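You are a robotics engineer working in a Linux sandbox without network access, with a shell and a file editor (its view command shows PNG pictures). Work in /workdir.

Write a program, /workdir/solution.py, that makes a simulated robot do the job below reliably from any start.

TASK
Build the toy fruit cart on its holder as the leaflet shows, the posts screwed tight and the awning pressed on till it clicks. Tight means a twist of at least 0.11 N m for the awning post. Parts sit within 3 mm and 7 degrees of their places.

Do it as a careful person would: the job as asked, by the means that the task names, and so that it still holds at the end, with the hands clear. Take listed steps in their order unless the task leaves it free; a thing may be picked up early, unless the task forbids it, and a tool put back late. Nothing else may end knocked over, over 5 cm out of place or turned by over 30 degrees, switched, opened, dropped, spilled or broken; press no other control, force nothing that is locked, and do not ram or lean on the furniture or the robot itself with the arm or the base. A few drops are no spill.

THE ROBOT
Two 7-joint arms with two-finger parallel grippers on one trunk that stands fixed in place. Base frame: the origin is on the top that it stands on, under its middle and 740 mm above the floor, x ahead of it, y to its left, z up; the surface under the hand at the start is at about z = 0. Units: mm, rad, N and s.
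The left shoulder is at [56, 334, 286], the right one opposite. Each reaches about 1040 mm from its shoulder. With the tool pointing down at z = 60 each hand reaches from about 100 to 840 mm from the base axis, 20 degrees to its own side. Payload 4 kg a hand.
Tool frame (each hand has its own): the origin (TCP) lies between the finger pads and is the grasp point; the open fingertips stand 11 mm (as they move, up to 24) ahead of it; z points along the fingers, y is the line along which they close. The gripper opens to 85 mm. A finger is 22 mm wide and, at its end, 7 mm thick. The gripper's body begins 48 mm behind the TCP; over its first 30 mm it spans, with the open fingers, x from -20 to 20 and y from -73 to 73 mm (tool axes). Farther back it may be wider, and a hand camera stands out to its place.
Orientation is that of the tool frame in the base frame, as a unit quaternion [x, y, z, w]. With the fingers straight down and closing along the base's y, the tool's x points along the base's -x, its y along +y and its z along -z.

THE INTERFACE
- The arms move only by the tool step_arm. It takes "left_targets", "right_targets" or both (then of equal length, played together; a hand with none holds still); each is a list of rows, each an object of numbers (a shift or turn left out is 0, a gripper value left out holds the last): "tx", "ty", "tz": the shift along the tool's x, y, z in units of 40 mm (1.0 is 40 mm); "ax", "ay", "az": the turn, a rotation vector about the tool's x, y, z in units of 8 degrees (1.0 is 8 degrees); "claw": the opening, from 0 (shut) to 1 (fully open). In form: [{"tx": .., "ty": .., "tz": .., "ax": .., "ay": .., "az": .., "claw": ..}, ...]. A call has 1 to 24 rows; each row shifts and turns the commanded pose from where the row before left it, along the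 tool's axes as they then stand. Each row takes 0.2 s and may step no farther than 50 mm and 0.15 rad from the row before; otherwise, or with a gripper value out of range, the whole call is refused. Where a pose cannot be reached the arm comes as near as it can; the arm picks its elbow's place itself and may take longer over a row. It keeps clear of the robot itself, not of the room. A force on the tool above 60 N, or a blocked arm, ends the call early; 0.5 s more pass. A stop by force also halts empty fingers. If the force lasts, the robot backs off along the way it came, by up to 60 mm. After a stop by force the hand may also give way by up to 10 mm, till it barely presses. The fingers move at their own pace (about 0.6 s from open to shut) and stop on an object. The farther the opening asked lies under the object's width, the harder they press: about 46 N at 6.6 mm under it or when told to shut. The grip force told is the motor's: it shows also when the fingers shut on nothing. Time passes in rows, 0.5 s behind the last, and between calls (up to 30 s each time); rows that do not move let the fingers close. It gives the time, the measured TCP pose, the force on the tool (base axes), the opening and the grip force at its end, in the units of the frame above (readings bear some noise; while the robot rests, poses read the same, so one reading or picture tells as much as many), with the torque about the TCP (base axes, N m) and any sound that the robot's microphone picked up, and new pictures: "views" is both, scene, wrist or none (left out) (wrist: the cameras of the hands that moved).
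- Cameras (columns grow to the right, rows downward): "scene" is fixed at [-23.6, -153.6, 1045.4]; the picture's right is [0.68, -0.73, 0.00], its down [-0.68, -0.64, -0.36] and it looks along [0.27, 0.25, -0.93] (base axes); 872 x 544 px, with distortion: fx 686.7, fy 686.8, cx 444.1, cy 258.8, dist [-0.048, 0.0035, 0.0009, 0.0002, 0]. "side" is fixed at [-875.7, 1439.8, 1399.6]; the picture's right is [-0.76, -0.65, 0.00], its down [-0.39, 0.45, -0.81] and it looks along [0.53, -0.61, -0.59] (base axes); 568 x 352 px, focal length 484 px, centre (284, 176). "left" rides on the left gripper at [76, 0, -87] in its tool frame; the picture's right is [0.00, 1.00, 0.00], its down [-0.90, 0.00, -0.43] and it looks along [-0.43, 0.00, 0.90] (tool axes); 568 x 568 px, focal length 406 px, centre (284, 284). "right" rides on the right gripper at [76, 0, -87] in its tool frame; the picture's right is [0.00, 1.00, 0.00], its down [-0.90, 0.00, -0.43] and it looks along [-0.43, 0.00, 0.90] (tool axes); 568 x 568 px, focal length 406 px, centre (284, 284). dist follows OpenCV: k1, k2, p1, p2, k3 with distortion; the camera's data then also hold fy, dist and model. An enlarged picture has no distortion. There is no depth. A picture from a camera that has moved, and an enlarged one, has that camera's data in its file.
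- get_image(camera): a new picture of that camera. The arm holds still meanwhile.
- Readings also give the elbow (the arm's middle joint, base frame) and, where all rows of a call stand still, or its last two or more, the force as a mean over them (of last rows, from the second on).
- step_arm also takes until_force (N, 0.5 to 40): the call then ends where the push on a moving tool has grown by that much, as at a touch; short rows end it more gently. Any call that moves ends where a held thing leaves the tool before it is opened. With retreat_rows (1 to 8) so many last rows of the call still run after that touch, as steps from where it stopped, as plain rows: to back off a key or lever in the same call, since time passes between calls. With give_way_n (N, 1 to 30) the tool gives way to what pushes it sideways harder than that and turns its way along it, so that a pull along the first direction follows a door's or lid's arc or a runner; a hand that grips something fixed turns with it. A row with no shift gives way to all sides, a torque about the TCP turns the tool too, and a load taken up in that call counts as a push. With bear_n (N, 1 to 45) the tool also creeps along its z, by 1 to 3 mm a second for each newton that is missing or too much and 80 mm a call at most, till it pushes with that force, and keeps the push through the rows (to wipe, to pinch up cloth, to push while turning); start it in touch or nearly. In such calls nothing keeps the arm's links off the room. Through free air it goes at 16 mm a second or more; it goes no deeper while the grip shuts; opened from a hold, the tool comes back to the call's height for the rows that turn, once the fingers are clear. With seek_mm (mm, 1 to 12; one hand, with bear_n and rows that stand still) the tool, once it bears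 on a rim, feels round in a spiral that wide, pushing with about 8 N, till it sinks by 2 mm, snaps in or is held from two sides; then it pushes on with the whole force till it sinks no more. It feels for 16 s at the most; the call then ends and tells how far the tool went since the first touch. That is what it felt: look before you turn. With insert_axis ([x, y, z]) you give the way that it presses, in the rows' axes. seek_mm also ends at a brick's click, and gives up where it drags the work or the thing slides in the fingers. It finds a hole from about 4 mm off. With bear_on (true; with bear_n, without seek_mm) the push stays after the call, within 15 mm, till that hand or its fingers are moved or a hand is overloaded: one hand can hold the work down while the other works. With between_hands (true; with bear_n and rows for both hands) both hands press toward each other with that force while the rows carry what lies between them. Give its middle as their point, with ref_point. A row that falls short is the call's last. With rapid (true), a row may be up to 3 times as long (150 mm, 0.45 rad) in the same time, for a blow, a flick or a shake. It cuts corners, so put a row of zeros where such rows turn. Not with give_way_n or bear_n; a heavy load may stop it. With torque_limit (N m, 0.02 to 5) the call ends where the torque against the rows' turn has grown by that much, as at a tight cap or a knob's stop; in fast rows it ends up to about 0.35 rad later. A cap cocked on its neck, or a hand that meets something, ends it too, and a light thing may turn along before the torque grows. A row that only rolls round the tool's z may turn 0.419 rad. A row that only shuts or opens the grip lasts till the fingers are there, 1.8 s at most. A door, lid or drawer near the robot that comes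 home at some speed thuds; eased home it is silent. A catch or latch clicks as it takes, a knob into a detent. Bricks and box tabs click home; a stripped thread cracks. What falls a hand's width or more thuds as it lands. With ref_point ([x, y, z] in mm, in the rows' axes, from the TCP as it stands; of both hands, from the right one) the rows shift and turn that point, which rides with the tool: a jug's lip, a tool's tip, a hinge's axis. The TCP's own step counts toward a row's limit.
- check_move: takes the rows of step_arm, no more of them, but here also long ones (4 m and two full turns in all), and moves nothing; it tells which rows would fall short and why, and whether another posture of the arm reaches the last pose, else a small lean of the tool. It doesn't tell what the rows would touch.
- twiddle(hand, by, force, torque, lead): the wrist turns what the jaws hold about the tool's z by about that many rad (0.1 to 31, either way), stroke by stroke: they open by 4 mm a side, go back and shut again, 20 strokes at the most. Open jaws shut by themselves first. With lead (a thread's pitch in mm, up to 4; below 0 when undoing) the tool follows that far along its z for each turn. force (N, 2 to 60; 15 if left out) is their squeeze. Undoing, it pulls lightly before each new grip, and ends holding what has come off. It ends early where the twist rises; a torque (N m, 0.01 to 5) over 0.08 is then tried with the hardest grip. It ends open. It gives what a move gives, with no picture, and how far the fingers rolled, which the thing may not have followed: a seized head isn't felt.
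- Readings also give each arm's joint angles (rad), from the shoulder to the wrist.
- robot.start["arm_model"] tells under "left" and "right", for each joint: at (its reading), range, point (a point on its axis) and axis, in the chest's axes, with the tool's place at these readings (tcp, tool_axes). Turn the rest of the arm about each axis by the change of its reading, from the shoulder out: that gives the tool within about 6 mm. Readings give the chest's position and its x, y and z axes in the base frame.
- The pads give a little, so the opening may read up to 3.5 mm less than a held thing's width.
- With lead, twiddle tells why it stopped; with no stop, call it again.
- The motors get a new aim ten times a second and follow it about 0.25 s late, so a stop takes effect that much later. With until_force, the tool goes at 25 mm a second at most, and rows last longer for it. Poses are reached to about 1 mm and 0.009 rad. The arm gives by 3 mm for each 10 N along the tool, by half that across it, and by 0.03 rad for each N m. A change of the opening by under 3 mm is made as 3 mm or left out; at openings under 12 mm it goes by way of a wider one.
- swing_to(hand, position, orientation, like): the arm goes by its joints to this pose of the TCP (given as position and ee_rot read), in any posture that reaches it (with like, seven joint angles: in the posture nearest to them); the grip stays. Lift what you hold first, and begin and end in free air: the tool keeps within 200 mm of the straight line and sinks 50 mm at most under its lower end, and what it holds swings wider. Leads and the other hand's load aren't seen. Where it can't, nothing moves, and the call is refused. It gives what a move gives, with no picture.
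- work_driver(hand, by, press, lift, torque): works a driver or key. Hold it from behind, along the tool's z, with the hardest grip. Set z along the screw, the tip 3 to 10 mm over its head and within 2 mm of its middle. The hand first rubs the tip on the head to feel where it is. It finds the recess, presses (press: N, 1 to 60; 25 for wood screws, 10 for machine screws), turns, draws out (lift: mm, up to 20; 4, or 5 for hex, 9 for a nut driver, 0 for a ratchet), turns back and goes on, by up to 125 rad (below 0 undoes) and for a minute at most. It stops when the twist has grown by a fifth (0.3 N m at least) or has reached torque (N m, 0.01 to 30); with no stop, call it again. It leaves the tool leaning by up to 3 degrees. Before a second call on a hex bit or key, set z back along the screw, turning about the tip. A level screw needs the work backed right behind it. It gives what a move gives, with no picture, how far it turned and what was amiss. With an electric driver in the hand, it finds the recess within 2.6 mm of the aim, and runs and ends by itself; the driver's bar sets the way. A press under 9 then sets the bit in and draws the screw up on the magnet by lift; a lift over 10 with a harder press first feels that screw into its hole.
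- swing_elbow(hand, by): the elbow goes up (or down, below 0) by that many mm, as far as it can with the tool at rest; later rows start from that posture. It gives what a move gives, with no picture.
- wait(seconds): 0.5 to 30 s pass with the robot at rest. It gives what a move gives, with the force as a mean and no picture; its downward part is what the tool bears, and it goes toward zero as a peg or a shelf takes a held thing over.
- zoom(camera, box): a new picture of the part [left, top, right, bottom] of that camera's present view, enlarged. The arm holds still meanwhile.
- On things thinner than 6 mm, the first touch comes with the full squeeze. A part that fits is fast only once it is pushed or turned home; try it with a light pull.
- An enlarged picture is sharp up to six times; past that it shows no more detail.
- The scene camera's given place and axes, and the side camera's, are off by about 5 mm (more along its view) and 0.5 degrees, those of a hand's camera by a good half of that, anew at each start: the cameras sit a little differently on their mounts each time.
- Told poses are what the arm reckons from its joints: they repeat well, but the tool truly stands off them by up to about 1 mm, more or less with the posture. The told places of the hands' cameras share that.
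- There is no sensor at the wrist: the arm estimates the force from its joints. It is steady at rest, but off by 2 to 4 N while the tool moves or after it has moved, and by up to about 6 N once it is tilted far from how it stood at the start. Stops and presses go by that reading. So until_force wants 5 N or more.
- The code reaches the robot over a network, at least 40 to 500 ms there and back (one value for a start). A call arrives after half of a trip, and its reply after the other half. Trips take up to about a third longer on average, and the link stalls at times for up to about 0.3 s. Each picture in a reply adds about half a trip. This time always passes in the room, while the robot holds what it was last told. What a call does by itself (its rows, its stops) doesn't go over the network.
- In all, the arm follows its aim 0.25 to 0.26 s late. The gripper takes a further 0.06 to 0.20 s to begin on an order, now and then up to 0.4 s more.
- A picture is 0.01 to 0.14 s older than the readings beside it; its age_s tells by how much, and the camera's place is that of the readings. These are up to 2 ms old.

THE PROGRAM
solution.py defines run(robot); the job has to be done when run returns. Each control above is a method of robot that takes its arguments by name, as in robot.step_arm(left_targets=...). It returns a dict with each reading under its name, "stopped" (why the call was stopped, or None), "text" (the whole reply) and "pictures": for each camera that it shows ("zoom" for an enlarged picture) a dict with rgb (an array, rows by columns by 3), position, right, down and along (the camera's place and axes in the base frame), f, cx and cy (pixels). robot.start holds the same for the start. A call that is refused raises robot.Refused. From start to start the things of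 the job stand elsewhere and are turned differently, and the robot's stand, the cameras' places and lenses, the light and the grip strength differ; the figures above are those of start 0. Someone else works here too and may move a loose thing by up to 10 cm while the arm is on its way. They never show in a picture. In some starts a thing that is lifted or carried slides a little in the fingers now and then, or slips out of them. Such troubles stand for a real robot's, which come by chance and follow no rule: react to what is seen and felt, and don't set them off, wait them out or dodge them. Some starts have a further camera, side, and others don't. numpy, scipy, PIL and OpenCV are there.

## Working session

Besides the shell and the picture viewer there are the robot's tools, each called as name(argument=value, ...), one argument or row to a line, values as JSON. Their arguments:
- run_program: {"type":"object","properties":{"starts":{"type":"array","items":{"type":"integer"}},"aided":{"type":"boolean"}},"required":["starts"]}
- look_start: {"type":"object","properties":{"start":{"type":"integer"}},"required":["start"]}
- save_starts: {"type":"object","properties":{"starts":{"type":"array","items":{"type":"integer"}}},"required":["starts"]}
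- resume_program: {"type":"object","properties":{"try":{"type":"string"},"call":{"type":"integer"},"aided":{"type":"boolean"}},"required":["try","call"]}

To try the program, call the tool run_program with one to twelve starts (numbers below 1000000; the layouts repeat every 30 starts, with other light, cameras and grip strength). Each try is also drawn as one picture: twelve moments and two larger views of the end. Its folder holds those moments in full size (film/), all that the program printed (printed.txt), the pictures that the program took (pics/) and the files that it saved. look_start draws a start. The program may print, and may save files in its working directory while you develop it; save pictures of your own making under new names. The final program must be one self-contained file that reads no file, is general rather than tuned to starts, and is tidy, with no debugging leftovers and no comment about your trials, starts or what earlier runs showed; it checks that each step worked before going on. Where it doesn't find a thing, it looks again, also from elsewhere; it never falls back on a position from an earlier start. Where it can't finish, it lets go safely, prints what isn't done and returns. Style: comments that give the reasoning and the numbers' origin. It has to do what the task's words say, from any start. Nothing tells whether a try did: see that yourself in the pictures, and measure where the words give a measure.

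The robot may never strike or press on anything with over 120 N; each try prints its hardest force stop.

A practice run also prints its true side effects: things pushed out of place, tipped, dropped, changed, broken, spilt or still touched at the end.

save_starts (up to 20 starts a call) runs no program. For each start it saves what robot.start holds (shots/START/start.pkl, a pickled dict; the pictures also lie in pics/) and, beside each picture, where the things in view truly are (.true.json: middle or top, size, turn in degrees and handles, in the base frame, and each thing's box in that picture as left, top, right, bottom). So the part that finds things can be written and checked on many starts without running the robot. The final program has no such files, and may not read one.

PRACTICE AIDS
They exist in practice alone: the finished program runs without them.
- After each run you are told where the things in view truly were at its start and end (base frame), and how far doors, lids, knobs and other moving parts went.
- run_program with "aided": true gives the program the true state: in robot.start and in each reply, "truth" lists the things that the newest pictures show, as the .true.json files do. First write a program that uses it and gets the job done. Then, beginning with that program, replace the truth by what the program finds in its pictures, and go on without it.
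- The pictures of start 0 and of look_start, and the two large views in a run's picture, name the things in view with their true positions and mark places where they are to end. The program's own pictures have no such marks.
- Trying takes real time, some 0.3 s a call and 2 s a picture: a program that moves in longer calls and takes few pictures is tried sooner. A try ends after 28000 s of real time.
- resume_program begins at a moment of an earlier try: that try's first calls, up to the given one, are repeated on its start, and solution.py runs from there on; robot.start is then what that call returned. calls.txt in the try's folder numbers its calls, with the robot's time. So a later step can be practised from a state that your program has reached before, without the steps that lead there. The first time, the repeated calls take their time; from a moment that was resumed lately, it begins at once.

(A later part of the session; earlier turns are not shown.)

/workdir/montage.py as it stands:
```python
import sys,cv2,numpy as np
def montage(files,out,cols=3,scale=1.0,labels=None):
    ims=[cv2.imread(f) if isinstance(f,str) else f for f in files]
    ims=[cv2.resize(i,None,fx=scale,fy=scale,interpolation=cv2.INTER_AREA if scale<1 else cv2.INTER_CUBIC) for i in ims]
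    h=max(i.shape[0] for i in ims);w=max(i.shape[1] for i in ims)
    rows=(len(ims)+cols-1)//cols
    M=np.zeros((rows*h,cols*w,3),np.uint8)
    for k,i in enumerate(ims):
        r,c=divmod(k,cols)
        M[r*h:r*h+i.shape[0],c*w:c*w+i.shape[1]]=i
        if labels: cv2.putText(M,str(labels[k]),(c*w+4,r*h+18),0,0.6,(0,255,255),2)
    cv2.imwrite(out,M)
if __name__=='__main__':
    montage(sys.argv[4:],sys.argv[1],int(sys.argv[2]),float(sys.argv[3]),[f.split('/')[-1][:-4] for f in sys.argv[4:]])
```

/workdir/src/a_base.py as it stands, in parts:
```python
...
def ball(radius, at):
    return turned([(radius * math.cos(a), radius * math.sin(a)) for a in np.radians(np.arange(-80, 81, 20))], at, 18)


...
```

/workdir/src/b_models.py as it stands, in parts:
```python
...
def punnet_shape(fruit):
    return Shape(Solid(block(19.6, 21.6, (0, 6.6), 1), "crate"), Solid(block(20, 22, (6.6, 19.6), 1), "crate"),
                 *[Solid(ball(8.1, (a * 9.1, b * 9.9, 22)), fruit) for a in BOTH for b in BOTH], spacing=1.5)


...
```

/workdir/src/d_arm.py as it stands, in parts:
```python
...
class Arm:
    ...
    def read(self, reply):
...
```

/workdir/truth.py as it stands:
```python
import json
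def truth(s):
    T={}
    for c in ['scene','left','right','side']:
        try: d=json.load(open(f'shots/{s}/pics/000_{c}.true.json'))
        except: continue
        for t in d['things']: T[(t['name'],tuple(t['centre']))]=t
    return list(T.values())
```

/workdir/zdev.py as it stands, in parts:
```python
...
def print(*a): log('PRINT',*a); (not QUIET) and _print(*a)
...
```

```bash
cd /workdir && cat src/g_job.py; cat zdev.py build.py dev.py lg.sh
```

```text
# ---------------------------------------------------------------- the job

ON_TABLE = (10, 10, 0.4, 0.3, 0.3, 6)      # how far off a thing that stands on the table may be
IN_HAND = (4, 0.5, 4, 0.7, 5, 0.7)          # the pads fix a part along their closing line, but it can slide between them
ON_CART = (3, 3, 1.5, 1.5, 1.5, 3)


def over(x, y, z, yaw):
    return shift(x, y, z) @ turn(z=yaw) @ DOWN


class Job:
    def __init__(self, robot):
        self.robot = robot
        self.arms = [Arm(robot, "left"), Arm(robot, "right")]
        self.world = World(self.arms)
        self.planner = Planner(self.world, self.arms)
        self.arm = None         # the arm at work; the other one is parked
        self.cart = None        # the cart's frame, as the hand at work last saw it

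    # -- getting about

    @staticmethod
    def ready_pose(arm):
        """High over the arm's half of the table; the leaflet is 265 mm tall."""
        return over(320, arm.side * 190, 380, arm.side * 90)

    def park(self):
        """Folds the arm up over its own base, out of the other's way."""
        arm, self.arm = self.arm, None
        arm.swing(arm.from_polar((-arm.side * 12, 170, 660, 0, -60, 180)))

    def use(self, arm):
        if arm is not self.arm:
            if self.arm:
                self.travel(self.ready_pose(self.arm))
                self.park()
            arm.swing(self.ready_pose(arm))
            self.arm = arm

    def checked(self, reply):
        """Raises Trouble if the load is gone or the move was cut short."""
        arm = self.arm
        if arm.held and arm.opening < arm.held_width - 3.5:
            name, arm.held = arm.held.name, None
            raise Trouble(f"the {name} slipped out of the fingers")
        if reply["stopped"]:
            raise Trouble(f"a move was stopped: {reply['stopped']}")
        return reply

    def travel(self, goal, opening=None, look=False):
        arm = self.arm
        widest = arm.opening if opening is None else max(opening, arm.opening)
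        reply = self.checked(arm.play(self.planner.route(arm, goal, widest), opening, look))
        if distance(arm.pose, goal)[0] > 8:
            raise Trouble("the arm fell short of its goal")
        return arm.view(reply) if look else None

    # -- finding things

    def survey(self):
        """Each hand looks ahead, outward, back and inward from above; the scene camera looks once both are parked."""
        views = []
        for arm in sorted(self.arms, key=lambda arm: abs(arm.pose[1, 3])):
            arm.rise(390 - arm.pose[2, 3], 35, opening=85)
            self.arm = arm
            arm.swing(self.ready_pose(arm))
            for x, y, yaw in ((290, 200, 0), (330, 200, 90), (330, 170, 180), (380, 270, 270)):
                views.append(self.travel(over(x, arm.side * y, 380, arm.side * yaw), look=True))
            self.travel(over(320, arm.side * 190, 380, arm.side * 180))
            self.park()
        picture = self.robot.get_image(camera="scene")["pictures"]["scene"]
        views.append(View(picture, camera_of(picture)))
        self.world.find_table(views)
        missing = self.world.take_stock(views)
        if missing:
            raise Trouble("not found: " + ", ".join(missing))
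        self.cart = self.world.named("holder")[0].pose @ ON_HOLDER

    def calibrate(self):
        """Looks at the holder from three sides, for the camera's true seat and the holder's handle end."""
        arm, holder = self.arm, self.world.named("holder")[0]
        views = []
        for yaw, z in ((90, 250), (90, 100), (180, 170), (270, 100), (270, 250)):
            pose = over(*holder.pose[:2, 3], z, arm.side * yaw) @ shift(0.3 * (z - 100) - 10)
            views.append(self.travel(pose, 85, look=True))
        others = self.world.seen(holder)
        arm.correction, holder.pose = calibrate(holder.shape, lifted(holder.pose, -holder.pose[2, 3]), views, others)
        holder.pose = self.fit_twins(holder, holder.pose, views, ON_TABLE, (1.5, 1)).pose
        self.cart = holder.pose @ ON_HOLDER

    def fit_twins(self, thing, pose, views, sigma, reaches, axes=None):
        """Measures a thing, and also its near twin if it has one; returns the better fit."""
        others = self.world.seen(thing)
        fit = measure(thing.shape, pose, views, others, sigma, reaches, axes)
        if thing.name in NEAR_TWINS:
            twin = measure(thing.shape, fit.pose @ turn(z=NEAR_TWINS[thing.name]), views, others, sigma, (2, 1, 1), axes)
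            return max(fit, twin, key=lambda fit: fit.score)
        return fit

    def sight(self, thing, view):
        """Measures a loose thing where it was last known. Tells whether it is there."""
        sigma = (10, 10, 2, 2, 2, 6) if thing.name == "wheels" else ON_TABLE
        fit = self.fit_twins(thing, thing.pose, [view], sigma, (18, 3, 1.5, 1))
        if fit.share > 0.5:
            thing.put(fit.pose)
        return fit.share > 0.5

    def find_again(self, thing, view=None):
        """Looks for a thing that is not where it was: in the last picture, then from higher up."""
        arm, last = self.arm, thing.middle
        poses = self.world.look_for(thing.name, [view], without=[thing], near=last, within=150) if view else []
        for z, yaw in ((280, 180), (330, 90), (330, 270)):
            if poses:
                break
            pose = self.viewpoint(last, z, yaw)
            if pose is not None:
                poses = self.world.look_for(thing.name, [self.travel(pose, 85, look=True)], without=[thing])
        if not poses:
            raise Trouble(f"the {thing.name} cannot be found")
        thing.put(poses[0])

    def viewpoint(self, spot, z, roll):
        """A pose in reach and clear of things from which the camera looks at about this spot."""
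        arm = self.arm
        for inward in (0, 0.15, 0.3, 0.5):
            x, y = spot[:2] + inward * (self.ready_pose(arm)[:2, 3] - spot[:2])
            polar = arm.polar(over(x, y, z, 0))
            polar[1], polar[5] = np.clip(polar[1], 250, 600), roll
            pose = arm.from_polar(polar)
            if self.planner.room(arm, pose, 85, self.world.obstacles(arm), (0,)) > 11:
                return pose
        return None

    def see_load(self, view):
        """Measures how the part sits in the fingers."""
        arm, thing = self.arm, self.arm.held
        fit = measure(thing.shape, thing.pose, [view], self.world.seen(thing), IN_HAND, (10, 2, 1, 1), arm.pose)
        if fit.share < 0.4:
            raise Trouble(f"the {thing.name} does not sit in the fingers as it should")
        arm.grip, thing.pose = inv(arm.pose) @ fit.pose, fit.pose

    def see_cart(self, view, guides):
        """Measures the cart by these of its parts. All that is on it moves along."""
        members = [thing for thing in self.world.things if thing.on_cart and thing.name in guides]
        sigma = (4, 4, 0.7, 0.4, 0.8, 2)
        fit = measure(guide_shape(guides), self.cart, [view], self.world.seen(*members), sigma, (8, 2, 1, 1))
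        if fit.share < 0.45:
            raise Trouble(f"the cart's {guides[0]} does not show as it should")
        for thing in self.world.things:
            if thing.on_cart:
                thing.pose = fit.pose @ inv(self.cart) @ thing.pose
        self.cart = fit.pose

    # -- taking and putting down

    def take(self, thing, hold):
        """Looks, grasps and lifts. Returns False if the look calls for a new plan."""
        self.use(hold.arm)
        arm, planned = hold.arm, thing.pose
        pose = lifted(planned @ hold.tool, look_height(thing, planned, hold))
        if thing.name == "sign":
            pose = pose @ shift(y=35)
        view = self.travel(pose, hold.opening, look=True)
        if not self.sight(thing, view):
            self.find_again(thing, view)
            return False
        if thing.name == "post":
            thing.pose = thing.pose @ turn(z=heading(inv(thing.pose) @ planned))
        mm, degrees = distance(planned, thing.pose)
        if mm > 15 or degrees > 12 or self.planner.room_to_take(thing, thing.pose, hold) < 1:
            return False
        tool, top = thing.pose @ hold.tool, look_height(thing, thing.pose, hold)
        self.checked(arm.line(lifted(tool, top - 17)))
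        reply = arm.line(tool, 4, until_force=10)
        if arm.pose[2, 3] > tool[2, 3] + 2:
            arm.rise(top)
            raise Trouble(f"the fingers met something on their way to the {thing.name}")
        arm.open_to(0)
        if not -3 < arm.opening - hold.width < 1.5:
            width = arm.opening
            arm.open_to(max(hold.opening, width + 6))
            arm.rise(top)
            raise Trouble(f"the fingers closed to {width:.1f} mm on the {thing.name}")
        # The pads have centred it between them and squared it up.
        arm.held, arm.held_width, arm.grip = thing, arm.opening, inv(arm.pose) @ thing.pose
        arm.grip[1, 3] = inv(hold.tool)[1, 3]
        self.checked(arm.rise(30, 6))
        return True

    def let_go(self, spare, rise):
        arm = self.arm
        arm.held = None
        arm.open_to(max(arm.held_width + spare, 13))
        arm.rise(8, 4)
        return arm.view(arm.rise(rise - 8, 15, look=True))

    def cart_zone(self):
        """The room that the finished cart takes up, down to the table."""
        return [(Shape(Solid(block((-75, 75), 41, (-15, 60))), Solid(block((-158, 122), 29, (-15, 60)))), self.cart)]

    def free_spots(self, thing, pose):
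        """Upright poses of a thing on free table, the nearest first."""
        obstacles = self.world.seen(thing) + self.world.walls + self.cart_zone()
        spots = np.array(list(product(np.arange(120, 520, 30), np.arange(-420, 421, 30), [0])))
        rest = resting(thing.shape, np.eye(4))
        for spot in sorted(spots, key=lambda spot: norm(spot[:2] - pose[:2, 3]) + 0.5 * norm(spot[:2] - self.cart[:2, 3])):
            for yaw in (0, 45, -45, 90, -90):
                place = shift(*spot) @ turn(z=heading(pose) + yaw) @ rest
                if self.world.on_table(spot, 100) and clearance([(thing.shape, place)], obstacles) > 25:
                    yield place

    def spot_for(self, thing, hold, step):
        """A free spot on which this hold can set the thing down, and from which it can then be fitted."""
        obstacles = self.world.obstacles(hold.arm, thing)
        for _, place in zip(range(60), self.free_spots(thing, thing.pose)):
            if self.planner.room(hold.arm, place @ hold.tool, hold.opening, obstacles, (0, 30, 70)) > 8:
                if step is None or self.direct_hold(thing, place, step, hold.arm)[0] < 30:
                    return place
        return None

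    def direct_hold(self, thing, pose, step, busy):
        return self.planner.best_hold(thing, pose, busy,
                                      lambda hold: self.planner.goal_for(thing, hold, step, self.cart) is not None)

    def set_down(self, place):
        arm, thing = self.arm, self.arm.held
        self.see_load(self.travel(lifted(place, 25) @ inv(arm.grip), look=True))
        self.checked(arm.line(lifted(place, 6) @ inv(arm.grip)))
        arm.line(lifted(place, -3) @ inv(arm.grip), 1.5, until_force=6)
        thing.put(lifted(thing.pose, place[2, 3] - thing.pose[2, 3]))
        rise = thing.top - arm.pose[2, 3] + 50
        self.sight(thing, self.let_go(10, rise))

    def move_aside(self, thing, step=None):
        """Moves a thing to a free spot: out of the cart's way, or to where it can be held for its step."""
        _, hold = self.planner.best_hold(thing, thing.pose, self.arm, lambda hold: True)
        place = hold and self.spot_for(thing, hold, step)
        if place is None:
            raise Trouble(f"there is no way to take the {thing.name}")
        if self.take(thing, hold):
            self.set_down(place)

    # -- fitting

    def aim(self, step, hold):
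        """Brings the part to just over its place, by one picture of both it and the cart. Returns its goal."""
        arm, thing = self.arm, self.arm.held
        spin = self.planner.goal_for(thing, hold, step, self.cart)
        if spin is None:
            raise Trouble(f"the {thing.name} cannot be fitted as it is held")
        above = lifted(self.cart @ step.place @ spin, step.entry + 25) @ inv(arm.grip)
        obstacles = self.world.obstacles(arm)
        sides = [lifted(above @ shift(y=s * step.aside), rise) for rise in (0, 25, 50) for s in BOTH]
        beside = max(sides, key=lambda pose: arm.reaches(pose) * clearance(arm.parts(pose), obstacles, 10))
        view = self.travel(beside, look=True)
        self.see_load(view)
        self.see_cart(view, step.guides)
        goal = self.cart @ step.place @ spin
        self.checked(arm.line(lifted(goal, step.entry + 25) @ inv(arm.grip), 12))
        self.see_load(arm.view(self.checked(arm.line(lifted(goal, step.entry + 8) @ inv(arm.grip), 6, look=True))))
        arm.line(lifted(goal, step.entry + 3) @ inv(arm.grip), 3)
        return goal

    def height_over(self, goal):
        return self.arm.held.pose[2, 3] - goal[2, 3]

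    def lower(self, goal, force=6):
        """Lowers the part till it bears on something. Returns how far it then is above its goal."""
        self.arm.line(lifted(goal, -2.5) @ inv(self.arm.grip), 2, until_force=force)
        return self.height_over(goal)

    def insert(self, step, goal):
        arm = self.arm
        if self.lower(goal) > 3.5 and self.lower(goal, 9) > 3.5:
            raise Trouble(f"the {step.name} does not go in")

    def screw(self, step, goal):
        arm = self.arm
        if self.lower(goal) > 10:
            raise Trouble("the post does not go onto its stud")
        arm.held, axis, rolled, stops = None, arm.pose[:3, 3], 0.0, 0
        while stops < 2 and rolled < 45:
            reply = arm.order(self.robot.twiddle, by=9, force=15, lead=1.25, torque=0.2)
            rolled += reply["fingers rolled"]
            stops += bool(reply["stopped"])
            arm.line(over(*axis, heading(arm.pose @ inv(DOWN))))

    def press(self, step, goal):
        arm = self.arm
        for force in (6, 12, 20, 30, 40):
            arm.line(lifted(goal, -14) @ inv(arm.grip), 1.5, until_force=force)

    def fit(self, step):
        for _ in range(6):
            loose = [thing for thing in self.world.named(step.name) if not thing.on_cart]
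            (cost, hold), thing = min([(self.direct_hold(thing, thing.pose, step, self.arm), thing) for thing in loose],
                                      key=lambda option: option[0][0])
            if hold is None:
                self.move_aside(thing, step)
            elif self.take(thing, hold):
                goal = self.aim(step, hold)
                {"post": self.screw, "awning": self.press}.get(step.name, self.insert)(step, goal)
                view = self.let_go(RELEASE, thing.top - self.arm.pose[2, 3] + 55)
                fit = measure(thing.shape, goal, [view], self.world.seen(thing), ON_CART, (4, 2, 1))
                thing.put(fit.pose)
                thing.on_cart = True
                print(step.name, untwist(inv(goal) @ thing.pose).round(1), round(fit.share, 2))
                return
        raise Trouble(f"the {step.name} could not be taken")

    def clear_holder(self):
        for thing in self.world.things:
            for _ in range(4):
                if thing.name in GRIPS and clearance([(thing.shape, thing.pose)], self.cart_zone()) < 4:
                    self.move_aside(thing)

    def build(self):
        self.survey()
        for arm in reversed(self.arms):
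            self.use(arm)
            self.calibrate()
        self.clear_holder()
        for step in STEPS:
            self.fit(step)


def run(robot):
    Job(robot).build()
# ======== development harness
import pickle as _pk, time as _time, traceback as _tb, os as _os
np.set_printoptions(precision=2, suppress=True, linewidth=200)
_LOG=[]; _REC=[]
def log(*a):
    _LOG.append(' '.join(str(x) for x in a))
def _fmt(T): return f"[{T[0,3]:.1f} {T[1,3]:.1f} {T[2,3]:.1f} y{heading(T):.1f} t{angle_between(T[:3,2],(0,0,np.sign(T[2,2]) or 1)):.1f}]"
class _Robot:
    def __init__(s,robot,replay=None):
        s.r=robot; s.replay=list(replay[1:]) if replay else []; s.start=replay[0][2] if replay else robot.start; s.Refused=robot.Refused
        _REC.append(('start',{},s.start)); s.t=_time.process_time()
    def __getattr__(s,name):
        def call(**k):
            cpu=_time.process_time()-s.t
            if s.replay:
                n,_,r=s.replay.pop(0)
                if n!=name: raise RuntimeError(f'replay mismatch at {len(_REC)}: {n} vs {name}')
            else: r=getattr(s.r,name)(**k)
            _REC.append((name,k,r))
            h='left' if 'left_targets' in k else 'right' if 'right_targets' in k else k.get('hand') or k.get('camera')
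            o={a:b for a,b in k.items() if not a.endswith('targets') and a not in('hand','position','orientation','like') and b!='none'}
            txt=f"#{len(_REC)-1} {name} {h} n{len(k.get(str(h)+'_targets',[]))} {o or ''}"
            if f'{h}_position' in r:
                T=shift(*r[h+'_position']); T[:3,:3]=Rotation.from_quat(r[h+'_ee_rot']).as_matrix()
                extra=[l for l in r['text'].split('\n') if l.strip() and not l.startswith(('left_','right_','chest','clock','truth','left joints','right joints'))]
                txt+=f" t={r['clock']:.0f} {_fmt(T@inv(DOWN))} w{r[h+'_gripper_width']} F{np.array(r[h+'_contact_force'])} M{np.array(r[h+'_ft_torque'])} {(r['stopped'] or '').split(';')[0].replace('the force on the tool changed by as much as was asked','TOUCH')} {' | '.join(e for e in extra if not r['stopped'] or r['stopped'][:40] not in e)[:400]}"
            log(txt+(f' cpu{cpu:.0f}' if cpu>1.5 else ''))
            s.t=_time.process_time()
            return r
        return call
_measure=measure; _FITS=[]
def measure(shape,pose,views,others,sigma,reaches,axes=None):
    f=_measure(shape,pose,views,others,sigma,reaches,axes)
    import sys
    who=sys._getframe(1).f_code.co_name
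    if who!='look_for':
        n=[k for k,v in SHAPES.items() if v is shape]; A=shift(*carry(pose,shape.middle)) if axes is None else axes
        log(f"   {who} {n[0] if n else 'guide'} {_fmt(f.pose)} d{untwist(inv(A)@f.pose@inv(pose)@A)} share {f.share:.2f} score {f.score:.2f} fit{len(_FITS)}")
        _FITS.append((shape,f.pose,views,others))
    return f
def _wrap(cls,name):
    f=getattr(cls,name)
    def g(self,*a,**k):
        d=[x.name+(_fmt(x.pose) if isinstance(x,Thing) else '') if hasattr(x,'name') else f'{x.arm.name} lean{x.lean} w{x.width} o{x.opening}' if isinstance(x,Hold) else '' for x in a]
        log(f"== {name}",*d)
        try: return f(self,*a,**k)
        except Trouble as e:
            if not getattr(e,'told',0): log('!! TROUBLE',e); e.told=1
            raise
    setattr(cls,name,g)
_stock=World.take_stock
def _take_stock(self,views):
    m=_stock(self,views); log('stock',self.low,self.high,' '.join(t.name+_fmt(t.pose) for t in self.things),'missing',m); return m
World.take_stock=_take_stock
_run=run; _print=print
def print(*a): log('PRINT',*a); (not QUIET) and _print(*a)
QUIET=False; REPLAY=None; SAVE=True
#EXPERIMENT
for _n in ('take','move_aside','set_down','aim','insert','screw','press','fit','find_again','calibrate','recover','inspect'):
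    if hasattr(Job,_n): _wrap(Job,_n)
def run(robot):
    replay=None
    if REPLAY: replay=_pk.load(open(f'/workdir/runs/{REPLAY[0]}/rec.pkl','rb'))[:REPLAY[1]+1]
    try: _run(_Robot(robot,replay))
    except Exception as e:
        log(repr(e) if isinstance(e,Trouble) else _tb.format_exc()); _print('EXC',repr(e))
    finally:
        if SAVE:
            open('log.txt','w').write('\n'.join(_LOG)+'\n'); _pk.dump(_REC,open('rec.pkl','wb'))
import sys,glob
src='\n\n\n'.join(open(p).read().strip('\n') for p in sorted(glob.glob('/workdir/src/*.py')))+'\n'
if sys.argv[1:]!=['final']:
    src+='\n\n'+open('/workdir/zdev.py').read().replace('#EXPERIMENT','\n'.join(open(a).read() if a.endswith('.py') else a for a in sys.argv[1:]))
open('/workdir/solution.py','w').write(src)
import os
os.environ['OMP_NUM_THREADS']='1'; os.environ['OPENBLAS_NUM_THREADS']='1'
import glob,pickle,time,sys,re,json
for _p in sorted(glob.glob('/workdir/src/*.py')): exec(compile(open(_p).read(),_p,'exec'))
from truth import truth
from montage import montage
np.set_printoptions(precision=2,suppress=True,linewidth=180)
NAMES={'cart chassis':'chassis','wheel set':'wheels','pull handle':'handle','cart deck':'deck','purple fruit punnet':'purple','orange fruit punnet':'orange','green fruit punnet':'green','fruit sign':'sign','awning post':'post','striped awning':'awning','sign rest':'sign rest','wheel rest':'wheel rest','leaflet':'leaflet','taped carton':'carton'}
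def tpose(t):
    n=NAMES[t['name']]; x,y,z=t['centre']; P=shift(x,y,0)@turn(z=t.get('yaw') or 0)
    if n=='handle': P=P@shift(33)
    if n=='wheels': P=P@shift(z=z-0.5)
    if n=='sign': P=P@shift(z=4)
    return n,P
def tthings(s): return [tpose(t) for t in truth(s%30)]
def told(p):
    T=np.eye(4); T[:3,:3]=Rotation.from_matrix(np.c_[p['right'],p['down'],p['along']]).as_matrix(); T[:3,3]=p['position']; return T
def toolpose(r,h):
    T=np.eye(4); T[:3,:3]=Rotation.from_quat(r[h+'_ee_rot']).as_matrix(); T[:3,3]=r[h+'_position']; return T
SURVEYS={int(d.split('start')[1]):d for d in sorted(glob.glob('/workdir/runs/009_*')+glob.glob('/workdir/runs/010_*'))}
def load(s,n): return pickle.load(open(f'{SURVEYS[s]}/{n}.pkl','rb'))
def bgr(im): return np.ascontiguousarray(np.clip(im,0,255).astype(np.uint8)[...,::-1])
def rec(run): return pickle.load(open(f'/workdir/runs/{run}/rec.pkl','rb'))
def latest():
    d={}
    for p in sorted(glob.glob('/workdir/runs/*/rec.pkl')):
        r=p.split('/')[-2]; d[int(r.split('start')[1])]=r
    return d
class RB: pass
def survey_views(run,n=8):
    R=rec(run); rb=RB(); rb.start=R[0][2]; arms={h:Arm(rb,h) for h in('left','right')}; views=[]
    for name,k,r in R[1:]:
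        for h,p in (r.get('pictures') or {}).items():
            if h=='scene':
                views.append(View(p,camera_of(p))); return list(arms.values()),views
            if h in arms: arms[h].read(r); views.append(arms[h].view(r))
    return list(arms.values()),views
def draw(im,shape,p,v,others=(),z=1,o=(0,0),reach=1):
    e=Edges(shape,p,v,others,reach); m=e.misses(p)
    for q,w,mm in zip(v.project(carry(p,e.points)),e.weight,m):
        cv2.circle(im,(int((q[0]-o[0])*z*16-8),int((q[1]-o[1])*z*16-8)),18,(0,255,0) if w>0.1 and abs(mm)<0.4 else (0,160,255) if w>0.1 else (255,0,255),-1,cv2.LINE_AA,4)
def crop(shape,p,v,others=(),size=500):
    q=v.project(carry(p,shape.corners)); a=np.clip(q.min(0)-12,0,v.size-2).astype(int); b=np.clip(q.max(0)+12,a+2,v.size).astype(int); z=size/(b-a).max()
    im=cv2.resize(bgr(v.rgb)[a[1]:b[1],a[0]:b[0]],None,fx=z,fy=z,interpolation=cv2.INTER_CUBIC); draw(im,shape,p,v,others,z,a); return im
#!/bin/bash
# lg.sh run from-call [to-call]
awk -v a="$2" -v b="${3:-99999}" '/^#/{n=substr($1,2)+0} n>=a && n<=b' runs/$1/log.txt | sed 's/step_arm //; s/{.views.: .wrist.}/V/; s/stopped in row/row/; s/until_force/uf/; s/ (left hand)//; s/ (right hand)//' | if [ -z "$M" ]; then sed 's/ M\[[^]]*\]//'; else cat; fi | cut -c1-${W:-170}
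```

```bash
cd /workdir; cat d1.py rp.py s2.py sf.py truth.py; ls runs; cat x1.py
```

```text
from rp import replay
import sys,numpy as np
def job_at(run,n=10**6,current=False):
    """replays; returns globals and the frames of the exception"""
    import traceback
    G={'__name__':'sol'}
    p='/workdir/solution.py' if current else f'/workdir/runs/{run}/solution.py'
    exec(compile(open(p).read(),p,'exec'),G)
    import pickle
    class End(BaseException): pass
    class R:
        class Refused(Exception): pass
        def __getattr__(s,n):
            def f(**k): raise End()
            return f
    G['QUIET']=True
    rb=G['_Robot'](R(),pickle.load(open(f'/workdir/runs/{run}/rec.pkl','rb'))[:n+1]); job=G['Job'](rb); fr={}
    try: job.build()
    except BaseException as e:
        fr={f.f_code.co_name:f.f_locals for f,_ in traceback.walk_tb(e.__traceback__)}
    return G,job,fr
if __name__=='__main__':
  for run in sys.argv[1:]:
    G,job,fr=job_at(run); L=fr['route']; arm=L['arm']; globals().update({k:v for k,v in G.items() if not k.startswith('__')})
    print(run,arm.polar(L['start']),arm.polar(L['goal']),L['ends'],L['least'])
    for z in sorted(L['levels'])[::3]:
        c=[L['start'],arm.raised(L['start'],z),arm.raised(L['goal'],z),L['goal']]; legs=[arm.arc(a,b) for a,b in zip(c,c[1:])]
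        print(round(z),[(round(min(L['room'](p) for p in leg)),sum(not arm.reaches(p) for p in leg)) for leg in legs])
# offline replay of a run with the solution that made it (or the current one): gives G (its globals) with _FITS
import sys,os,pickle
os.environ['OMP_NUM_THREADS']='1'; os.environ['OPENBLAS_NUM_THREADS']='1'
def replay(run,n=10**6,current=False):
    G={'__name__':'sol'}
    p='/workdir/solution.py' if current else f'/workdir/runs/{run}/solution.py'
    exec(compile(open(p).read(),p,'exec'),G)
    G['REPLAY']=(run,n); G['SAVE']=False; G['QUIET']=True
    class Refused(Exception): pass
    class End(BaseException): pass
    class R:
        def __getattr__(s,n):
            def f(**k): raise End()
            return f
    r=R(); r.Refused=Refused
    try: G['run'](r)
    except End: pass
    return G
from dev import *
import dev; dev.DEBUG=bool(os.environ.get("D"))
L=latest()
for s in (map(int,sys.argv[1:]) if sys.argv[1:] else sorted(L)):
    t0=time.time(); arms,views=survey_views(L[s])
    W=World(arms); W.find_table(views); miss=W.take_stock(views); T=tthings(s)
    txt=''
    for t in W.things:
        tt=[P for n,P in T if n==t.name]
        if tt:
            e=min([(norm(P[:2,3]-t.pose[:2,3]),(heading(t.pose)-heading(P)+45)%90-45 if t.name!='post' else 0) for P in tt])
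            if e[0]>8 or abs(e[1])>3: txt+=f' {t.name} e{e[0]:.0f}/{e[1]:.0f}'
        elif t.name!='holder': txt+=f' {t.name}@{t.pose[:2,3].round()}{heading(t.pose):.0f}'
    print(s,W.low,W.high,'absent',[n for n in INVENTORY if not W.named(n)],'missing',miss,txt,f'{time.time()-t0:.0f}s')
# show fits of a run: sf.py run fit fit ...
from dev import *
from rp import replay
run=sys.argv[1]; c=f'/tmp/fits_{run}.pkl'
G=replay(run); ims=[]
for k in sys.argv[2:]:
    shape,p,views,others=G['_FITS'][int(k.rstrip('f'))]
    if k.endswith('f'): im=bgr(views[0].rgb); draw(im,shape,p,views[0],others); ims.append(im)
    else: ims.append(crop(shape,p,views[0],others,600))
montage(ims,'v/a.png',2 if len(ims)<5 else 3,1 if len(ims)<5 else 0.75,sys.argv[2:])
import json
def truth(s):
    T={}
    for c in ['scene','left','right','side']:
        try: d=json.load(open(f'shots/{s}/pics/000_{c}.true.json'))
        except: continue
        for t in d['things']: T[(t['name'],tuple(t['centre']))]=t
    return list(T.values())
003_start0
004_start0
005_start0
006_start0
007_start0
008_start3
009_start13
010_start1
010_start10
010_start18
010_start20
010_start27
010_start7
011_start0
011_start2
011_start27
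011_start4
012_start2
012_start6
013_start6
013_start9
014_start9
015_start9
016_start9
017_start2
017_start6
017_start7
017_start9
018_start2
018_start6
018_start7
018_start9
REPLAY=('013_start9',116); QUIET=True
def _screw(self,step,goal):
    arm=self.arm; thing=arm.held
    self.lower(goal)
    arm.held=None
    def see():
        r=self.robot.get_image(camera=arm.name)
        log('    ',[(t['name'][:11],t['centre'],t['yaw'],t['tilt']) for t in r.get('truth',[]) if t['name'] in('cart chassis','awning post') and t['centre'][1]>0])
    r=arm.read(self.robot.twiddle(hand=arm.name,by=12,force=15,lead=1.25,torque=0.12)); see()
    r=arm.read(self.robot.twiddle(hand=arm.name,by=12,force=15,lead=1.25,torque=0.12)); see()
    log(r.keys())
    arm.line(arm.pose@turn(z=-60))
    arm.open_to(0)
    for k in range(16):
        r=arm.play([arm.pose@turn(z=8*(j+1)/4) for j in range(4)],torque_limit=0.25); see()
        if r['stopped']: break
    for k in range(5):
        r=arm.play([arm.pose@turn(z=2)]); see()
    raise Trouble('done')
Job.screw=_screw
```

View /workdir/start0/pics/000_scene.png

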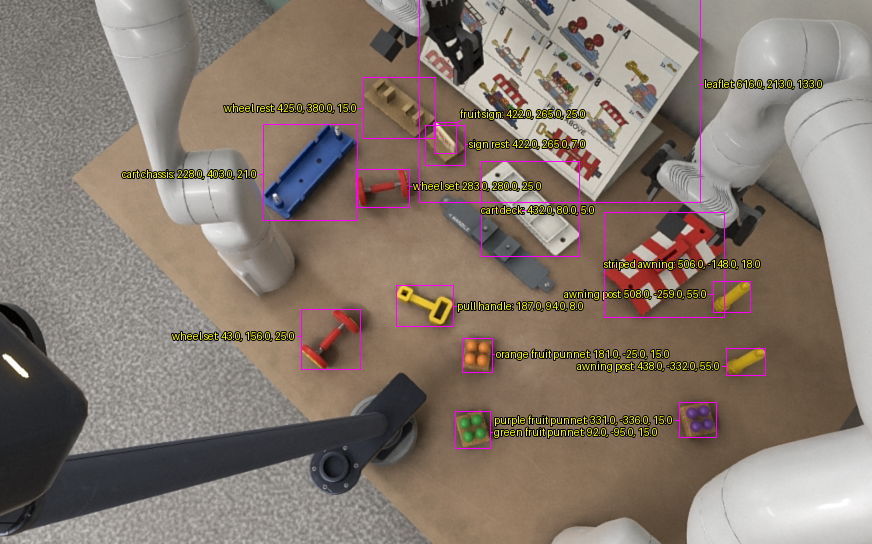

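```bash
cd /workdir && grep -n "^== fit\|PRINT\|TROUBLE" runs/018_start2/log.txt | head -40; grep -n "== fit purple" -A14 runs/018_start2/log.txt | cut -c1-200; cat fitgeo.py | head -60; ls runs/018_start2
```

```text
67:== fit chassis
95:PRINT chassis [ 0.2  0.7  2.2  0.9 -0.2 -0.1] 0.82
96:== fit wheels
118:PRINT wheels [ 0.3  0.2  3.4 -0.5  0.1  0. ] 0.74
119:== fit wheels
145:PRINT wheels [ 0.2 -0.7  3.3 -0.8  0.1 -0. ] 0.66
146:== fit handle
168:PRINT handle [ 0.1  0.3  1.7  0.5 -4.3 -0.9] 0.73
169:== fit deck
209:PRINT deck [ 0.3 -1.  -0.1 -0.8  0.2 -0.2] 0.74
210:== fit post
243:PRINT post [ 0.  -1.6 -0.5  0.1  0.1 -0.8] 0.66
244:== fit post
274:PRINT post [ 0.7 -0.8 -0.4 -0.1  0.  -0.2] 0.62
275:== fit purple
303:!! TROUBLE the purple could not be taken
275:== fit purple
276-== take purple[539.5 -300.5 0.0 y12.8 t0.0] right lean-8 w44 o58
277-#175 step_arm right n17 {'views': 'wrist'} t=754 [541.9 -299.5 76.7 y-167.3 t7.8] w58.3 F[-0.7  1.8 -1.8] M[-0.4  -0.1   0.32]  
278-   fit_twins purple [542.7 -305.7 -0.2 y12.4 t0.3] d[ 3.06 -5.25 -0.16  0.04 -0.27 -0.42] share 0.34 score 0.17 fit56
279-   fit_twins purple [541.1 -304.4 0.8 y101.9 t0.2] d[-1.53  1.3   0.91  0.02  0.11 -0.5 ] share 0.56 score 0.22 fit57
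280-== take purple[541.1 -304.4 0.8 y101.9 t0.2] right lean-8 w44 o58
281-#176 step_arm right n17 {'views': 'wrist'} t=759 [541.7 -307.6 77.9 y101.8 t8.1] w58.3 F[-1.5 -0.8 -0.2] M[ 0.13 -0.22 -0.05]  
282-   fit_twins purple [540.4 -306.0 1.8 y102.5 t0.2] d[-0.75 -1.6   1.01  0.01  0.02  0.61] share 0.43 score 0.20 fit58
283-   fit_twins purple [541.0 -306.8 2.5 y-166.3 t0.2] d[ 0.61 -0.8   0.69 -0.03 -0.    1.19] share 0.14 score 0.08 fit59
284-== find_again purple[541.1 -304.4 0.8 y101.9 t0.2] 
285-== take purple[541.8 -303.5 0.0 y13.3 t0.0] right lean-8 w44 o58
286-#177 step_arm right n16 {'views': 'wrist'} t=764 [538.7 -304.6 76.6 y13.2 t7.9] w58.3 F[-0.8 -0.3 -0.3] M[-0.07  0.02  0.27]  
287-   fit_twins purple [539.1 -305.1 -0.3 y12.8 t0.1] d[-2.65 -1.61 -0.35 -0.05  0.06 -0.47] share 0.31 score 0.14 fit60
288-   fit_twins purple [539.3 -304.2 0.6 y102.3 t0.2] d[ 0.1   0.9   0.96 -0.02 -0.25 -0.57] share 0.61 score 0.26 fit61
289-== take purple[539.3 -304.2 0.6 y102.3 t0.2] right lean-8 w44 o58
import pickle,sys,types,json,os
from geo import *
exec(open('src/c_vision.py').read())
from montage import montage
def camera(p):
    T=np.eye(4); T[:3,:3]=Rotation.from_matrix(np.c_[p['right'],p['down'],p['along']]).as_matrix(); T[:3,3]=p['position']; return T
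def tool(r,h):
    T=np.eye(4); T[:3,:3]=Rotation.from_quat(r[h+'_ee_rot']).as_matrix(); T[:3,3]=r[h+'_position']; return T
def Tw(w): return math.sqrt(57**2-(w/2-6.5)**2)-33
def fingers(w):
    t=Tw(w); S=[]
    for s in(-1,1):
        S+=[Solid(block(11,(s*w/2,s*(w/2+7)),(t-38,t))),Solid(block(8,(s*(w/2+7),s*(w/2+14)),(t-40,t-5))),Solid(np.r_[block(19,(s*(w/2+1),s*(w/2+33)),(t-48,t-36)),block(19,(s*8,s*72),(-85,-60))])]
    return Shape(*S)
def load(f): return pickle.load(open('runs/'+f+'.pkl','rb'))
def views(name):
    truth0=dict(chassis=shift(228,403)@turn(z=-174),wheel=shift(283,280,24.5)@turn(z=144),handle=shift(187,94)@turn(z=107)@shift(33),deck=shift(432,80)@turn(z=-96),sign=shift(422,265,4)@turn(z=-101),awning=shift(506,-148)@turn(z=-10),post=shift(438,-332),punnet=shift(331,-336)@turn(z=-38),holder=shift(342,80)@turn(z=-90))
    truth3=dict(chassis=shift(307,241)@turn(z=-88),wheel=shift(420,373,24.5)@turn(z=15),deck=shift(459,-172)@turn(z=-87),sign=shift(382,153,4)@turn(z=-83))
    out=[]
    for k in 'ab':
        p,r=load(f'005_start0/{name}_{k}'); out.append([View(p,camera(p)),truth0[name]])
    if name=='holder':
        for k in range(3):
            p,r=load(f'007_start0/holder_s{k}'); out.append([View(p,camera(p),[(fingers(r['left_gripper_width']),tool(r,'left'))]),truth0[name]])
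        return out
    run,tr=('008_start3',truth3) if name in truth3 else ('007_start0',truth0)
    h='right' if name in('deck','awning','post','punnet') else 'left'
    p,r=load(f'{run}/{name}_pre'); out.append([View(p,camera(p),[(fingers(r[h+'_gripper_width']),tool(r,h))]),tr[name]])
    grip=inv(shift(z=-75)@tool(r,h))@tr[name]
    for k in('hand','s0','s1','s2'):
        p,r=load(f'{run}/{name}_{k}'); out.append([View(p,camera(p),[(fingers(r[h+'_gripper_width']),tool(r,h))]),tool(r,h)@grip])
    return out
def grad(v):
    L=np.log(v.rgb+15); gx=cv2.Sobel(L,cv2.CV_32F,1,0)/8; gy=cv2.Sobel(L,cv2.CV_32F,0,1)/8; return gx,gy
def prof(v,pix,n,R):
    s=np.arange(-R,R+.01,.5); P=pix[:,None]+s[None,:,None]*n[:,None]
    g=v.sample(v.g[0],P)*n[:,None,:1]+v.sample(v.g[1],P)*n[:,None,1:]
    return s,norm(g,axis=2)
def match(shape,T,v,R,sil=False):
    P,n,a,b=visible_edges(shape,T,v); pix=v.project(carry(T,P))
    if sil: k=a!=b; P,n,pix=P[k],n[k],pix[k]
    s,g=prof(v,pix,n,R); sc=g*np.exp(-.5*(s/(R*.7))**2)
    pk=np.zeros_like(g,bool); pk[:,1:-1]=(g[:,1:-1]>=g[:,:-2])&(g[:,1:-1]>g[:,2:]); sc=sc*pk
    i=np.clip(sc.argmax(1),1,len(s)-2); r=np.arange(len(i)); ok=(sc.max(1)>0.02)
    d=s[i]+.25*(g[r,i-1]-g[r,i+1])/np.minimum(g[r,i-1]-2*g[r,i]+g[r,i+1],-1e-9)
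    return P[ok],n[ok],(pix+n*d[:,None])[ok],d[ok],len(P)
def fitpose(shape,T,v,Rs):
    for R in Rs:
        P,n,q,d,_=match(shape,T,v,R,R>5); C=shift(*shape.middle); Ci=inv(C)
        x=least_squares(lambda x:((v.project(carry(T@C@twist(x)@Ci,P))-q)*n).sum(1),[2,2,2,.5,.5,.5] if R<=5 else [2,2,2,.05,.05,.05],np.zeros(6),R/4)
        T=T@C@twist(x)@Ci
    return T
def coarse(shape,T,v):
    P,n,a,b=visible_edges(shape,T,v); k=a!=b; P,n=P[k],n[k]; pix=v.project(carry(T,P)); z=carry(inv(v.camera)@T,shape.middle)[2]; R=8*v.f/z
    best=(-1,0,0)
    for du in np.arange(-R,R,1.5):
        Q=pix[None]+np.stack([np.full(len(np.arange(-R,R,1.5)),du),np.arange(-R,R,1.5)],1)[:,None]
        g=np.minimum(norm(v.sample(v.gb[0],Q)*n[None,:,:1]+v.sample(v.gb[1],Q)*n[None,:,1:],axis=2),.08).mean(1)
        if g.max()>best[0]: best=(g.max(),du,np.arange(-R,R,1.5)[g.argmax()])
    return shift(*(v.camera[:3,:2]@np.array(best[1:])*z/v.f))@T
calls.txt
film
film.png
log.txt
pics
printed.txt
rec.pkl
solution.py
```

```bash
cd /workdir && python3 - <<'E'
import re
p='src/b_models.py'; s=open(p).read()
s=s.replace("ball(8.1, (a * 9.1, b * 9.9, 22))","ball(8.6, (a * 9, b * 9.9, 22))").replace("(6.6, 19.6)","(6.6, 20)")
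open(p,'w').write(s)
E
python3 build.py "REPLAY=('018_start2',174)" QUIET=True; sed -n 172,177p runs/018_start2/calls.txt | cut -c1-150; python3 -c "
from truth import truth
for t in truth(2): print({k:v for k,v in t.items() if k!='box'})" | cut -c1-200
```

```text
172 746.0 s step_arm
173 747.4 s step_arm
174 749.4 s step_arm
175 754.1 s step_arm
176 759.0 s step_arm
177 763.8 s step_arm
{'name': 'cart chassis', 'centre': [207.0, 241.0, 21.0], 'size': [186.0, 58.0, 41.0], 'yaw': 76.0, 'tilt': 0, 'foot_top_z': [0.0, 41.0]}
{'name': 'wheel set', 'centre': [335.0, 215.0, 25.0], 'size': [49.0, 82.0, 49.0], 'yaw': -50.0, 'tilt': 0, 'foot_top_z': [0.0, 49.0]}
{'name': 'wheel set', 'centre': [320.0, 361.0, 25.0], 'size': [49.0, 82.0, 49.0], 'yaw': -65.0, 'tilt': 0, 'foot_top_z': [0.0, 49.0]}
{'name': 'pull handle', 'centre': [251.0, -96.0, 8.0], 'size': [88.0, 43.0, 16.0], 'yaw': -160.0, 'tilt': 0, 'foot_top_z': [0.0, 16.0]}
{'name': 'cart deck', 'centre': [441.0, 9.0, 5.0], 'size': [186.0, 58.0, 10.0], 'yaw': -82.0, 'tilt': 0, 'foot_top_z': [0.0, 10.0]}
{'name': 'purple fruit punnet', 'centre': [539.0, -305.0, 15.0], 'size': [40.0, 44.0, 30.0], 'yaw': -78.0, 'tilt': 0, 'foot_top_z': [0.0, 30.0]}
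{'name': 'orange fruit punnet', 'centre': [171.0, -1.0, 15.0], 'size': [40.0, 44.0, 30.0], 'yaw': 112.0, 'tilt': 0, 'foot_top_z': [0.0, 30.0]}
{'name': 'green fruit punnet', 'centre': [381.0, -412.0, 15.0], 'size': [40.0, 44.0, 30.0], 'yaw': -176.0, 'tilt': 0, 'foot_top_z': [0.0, 30.0]}
{'name': 'fruit sign', 'centre': [453.0, 189.0, 25.0], 'size': [58.0, 5.0, 42.0], 'yaw': -100.0, 'tilt': 0, 'foot_top_z': [4.0, 46.0]}
{'name': 'awning post', 'centre': [307.0, -300.0, 55.0], 'size': [22.0, 22.0, 110.0], 'yaw': -94.0, 'tilt': 0, 'foot_top_z': [0.0, 110.0]}
{'name': 'awning post', 'centre': [374.0, -287.0, 55.0], 'size': [22.0, 22.0, 110.0], 'yaw': -62.0, 'tilt': 0, 'foot_top_z': [0.0, 110.0]}
{'name': 'striped awning', 'centre': [566.0, -177.0, 18.0], 'size': [186.0, 90.0, 35.0], 'yaw': -15.0, 'tilt': 0, 'foot_top_z': [0.0, 35.0]}
{'name': 'leaflet', 'centre': [615.0, 126.0, 133.0], 'size': [420.0, 193.0, 265.0], 'yaw': -89.0, 'tilt': 0, 'foot_top_z': [0.0, 265.0]}
{'name': 'sign rest', 'centre': [453.0, 189.0, 7.0], 'size': [60.0, 44.0, 14.0], 'yaw': -100.0, 'tilt': 0, 'foot_top_z': [0.0, 14.0]}
{'name': 'wheel rest', 'centre': [425.0, 330.0, 15.0], 'size': [130.0, 54.0, 30.0], 'yaw': -90.0, 'tilt': 0, 'foot_top_z': [0.0, 30.0]}
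```

resume_program(
  try="018_start2",
  call=174,
)

```text
start 2: the program ran to its end; ended at 803 s after 9 calls; force stops 0; side effects: cart punnet is still touched; picture: runs/019_start2/film.png
truly, at the start (base frame, mm): cart chassis middle [207.0, 241.0, 21.0], turned 76.0 degrees; wheel set middle [335.0, 215.0, 25.0], turned -50.0 degrees; wheel set middle [320.0, 361.0, 25.0], turned -65.0 degrees; pull handle middle [251.0, -96.0, 8.0], turned -160.0 degrees; cart deck middle [441.0, 9.0, 5.0], turned -82.0 degrees; purple fruit punnet middle [539.0, -305.0, 15.0], turned -78.0 degrees; orange fruit punnet middle [171.0, -1.0, 15.0], turned 112.0 degrees; green fruit punnet middle [381.0, -412.0, 15.0], turned -176.0 degrees; fruit sign middle [453.0, 189.0, 25.0], turned -100.0 degrees; awning post middle [307.0, -300.0, 55.0], turned -94.0 degrees; awning post middle [374.0, -287.0, 55.0], turned -62.0 degrees; striped awning middle [566.0, -177.0, 18.0], turned -15.0 degrees; leaflet middle [615.0, 126.0, 133.0], turned -89.0 degrees; sign rest middle [453.0, 189.0, 7.0], turned -100.0 degrees; wheel rest middle [425.0, 330.0, 15.0], turned -90.0 degrees
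truly, at the end (base frame, mm): cart chassis middle [345.0, 30.0, 37.0], turned -90.0 degrees; wheel set middle [344.0, 80.0, 30.0], turned -90.0 degrees; wheel set middle [343.0, -20.0, 30.0], turned -90.0 degrees; pull handle middle [345.0, 143.0, 28.0], turned -92.0 degrees; cart deck middle [345.0, 30.0, 42.0], turned -90.0 degrees; purple fruit punnet middle [345.0, 75.0, 69.0], turned -90.0 degrees; orange fruit punnet middle [171.0, -1.0, 15.0], turned 112.0 degrees; green fruit punnet middle [381.0, -412.0, 15.0], turned -176.0 degrees; fruit sign middle [453.0, 189.0, 25.0], turned -100.0 degrees; awning post middle [344.0, -50.0, 97.0], turned 162.0 degrees; awning post middle [345.0, 110.0, 97.0], turned -145.0 degrees; striped awning middle [566.0, -177.0, 18.0], turned -15.0 degrees; sign rest middle [453.0, 189.0, 7.0], turned -100.0 degrees; leaflet middle [615.0, 126.0, 133.0], turned -89.0 degrees; wheel rest middle [425.0, 330.0, 15.0], turned -90.0 degrees
EXC Trouble('the purple does not sit in the fingers as it should')
```

```bash
cd /workdir && ./lg.sh 019_start2 175 | head -50
```

```text
#175 right n17 V t=780 [541.8 -300.3 76.8 y-168.4 t8.0] w58.3 F[ 0.   1.2 -0.2]  
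   fit_twins purple [540.8 -304.6 0.0 y6.5 t0.1] d[ 1.48 -3.89  0.04  0.08  0.02 -5.3 ] share 0.29 score 0.15 fit56
   fit_twins purple [541.3 -304.7 0.9 y102.0 t0.2] d[ 0.4  -0.14  0.83  0.08 -0.21  5.42] share 0.63 score 0.29 fit57
== take purple[541.3 -304.7 0.9 y102.0 t0.2] right lean-8 w44 o58
#176 right n16 V t=785 [540.8 -307.4 78.5 y102.2 t8.3] w58.3 F[ 0.1  0.  -3. ]  
   fit_twins purple [540.3 -305.6 1.6 y102.4 t0.2] d[-1.   -0.85  0.76 -0.15  0.01  0.41] share 0.50 score 0.28 fit58
   fit_twins purple [539.0 -306.0 1.5 y-168.1 t0.3] d[-1.3  -0.29 -0.13 -0.18 -0.08 -0.48] share 0.19 score 0.10 fit59
#177 right n1  t=787 [540.4 -308.5 61.9 y102.1 t8.0] w58.3 F[ 0.1 -0.3  0.2]  
#178 right n6 {'uf': 10} t=789 [540.7 -308.3 38.0 y102.3 t7.9] w58.3 F[0.4 0.3 0.3]  
#179 right n1  t=791 [541.0 -308.3 38.5 y102.3 t7.9] w43.9 F[0.4 0.3 0.3]  
#180 right n5  t=793 [540.2 -308.5 68.6 y102.3 t7.9] w43.9 F[ 1.7 -0.1 -3.3]  
== aim purple right lean-8 w44 o58
#181 right n20 V t=798 [399.2 70.4 111.4 y90.3 t8.2] w43.9 F[ 0.7  1.2 -1.4]  
   see_load purple [400.1 73.3 74.8 y90.4 t1.6] d[ 0.8  -0.62 -0.29  0.3  -1.24  0.  ] share 0.47 score 0.36 fit60
   see_cart guide [345.4 29.7 16.6 y-90.4 t0.2] d[-0.61 -0.73 -0.8  -0.08  0.08 -0.66] share 0.72 score 0.18 fit61
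#182 right n5  t=800 [344.9 72.0 110.5 y89.7 t6.7] w43.9 F[ 0.5  0.8 -1. ]  
#183 right n4 V t=802 [344.5 71.3 92.5 y89.7 t6.7] w43.9 F[0.2 0.2 0.7]  
   see_load purple [345.4 73.2 56.1 y89.6 t0.1] d[-0.01 -0.27 -0.31 -0.22  0.13  0.19] share 0.33 score 0.26 fit62
!! TROUBLE the purple does not sit in the fingers as it should
Trouble('the purple does not sit in the fingers as it should')
```

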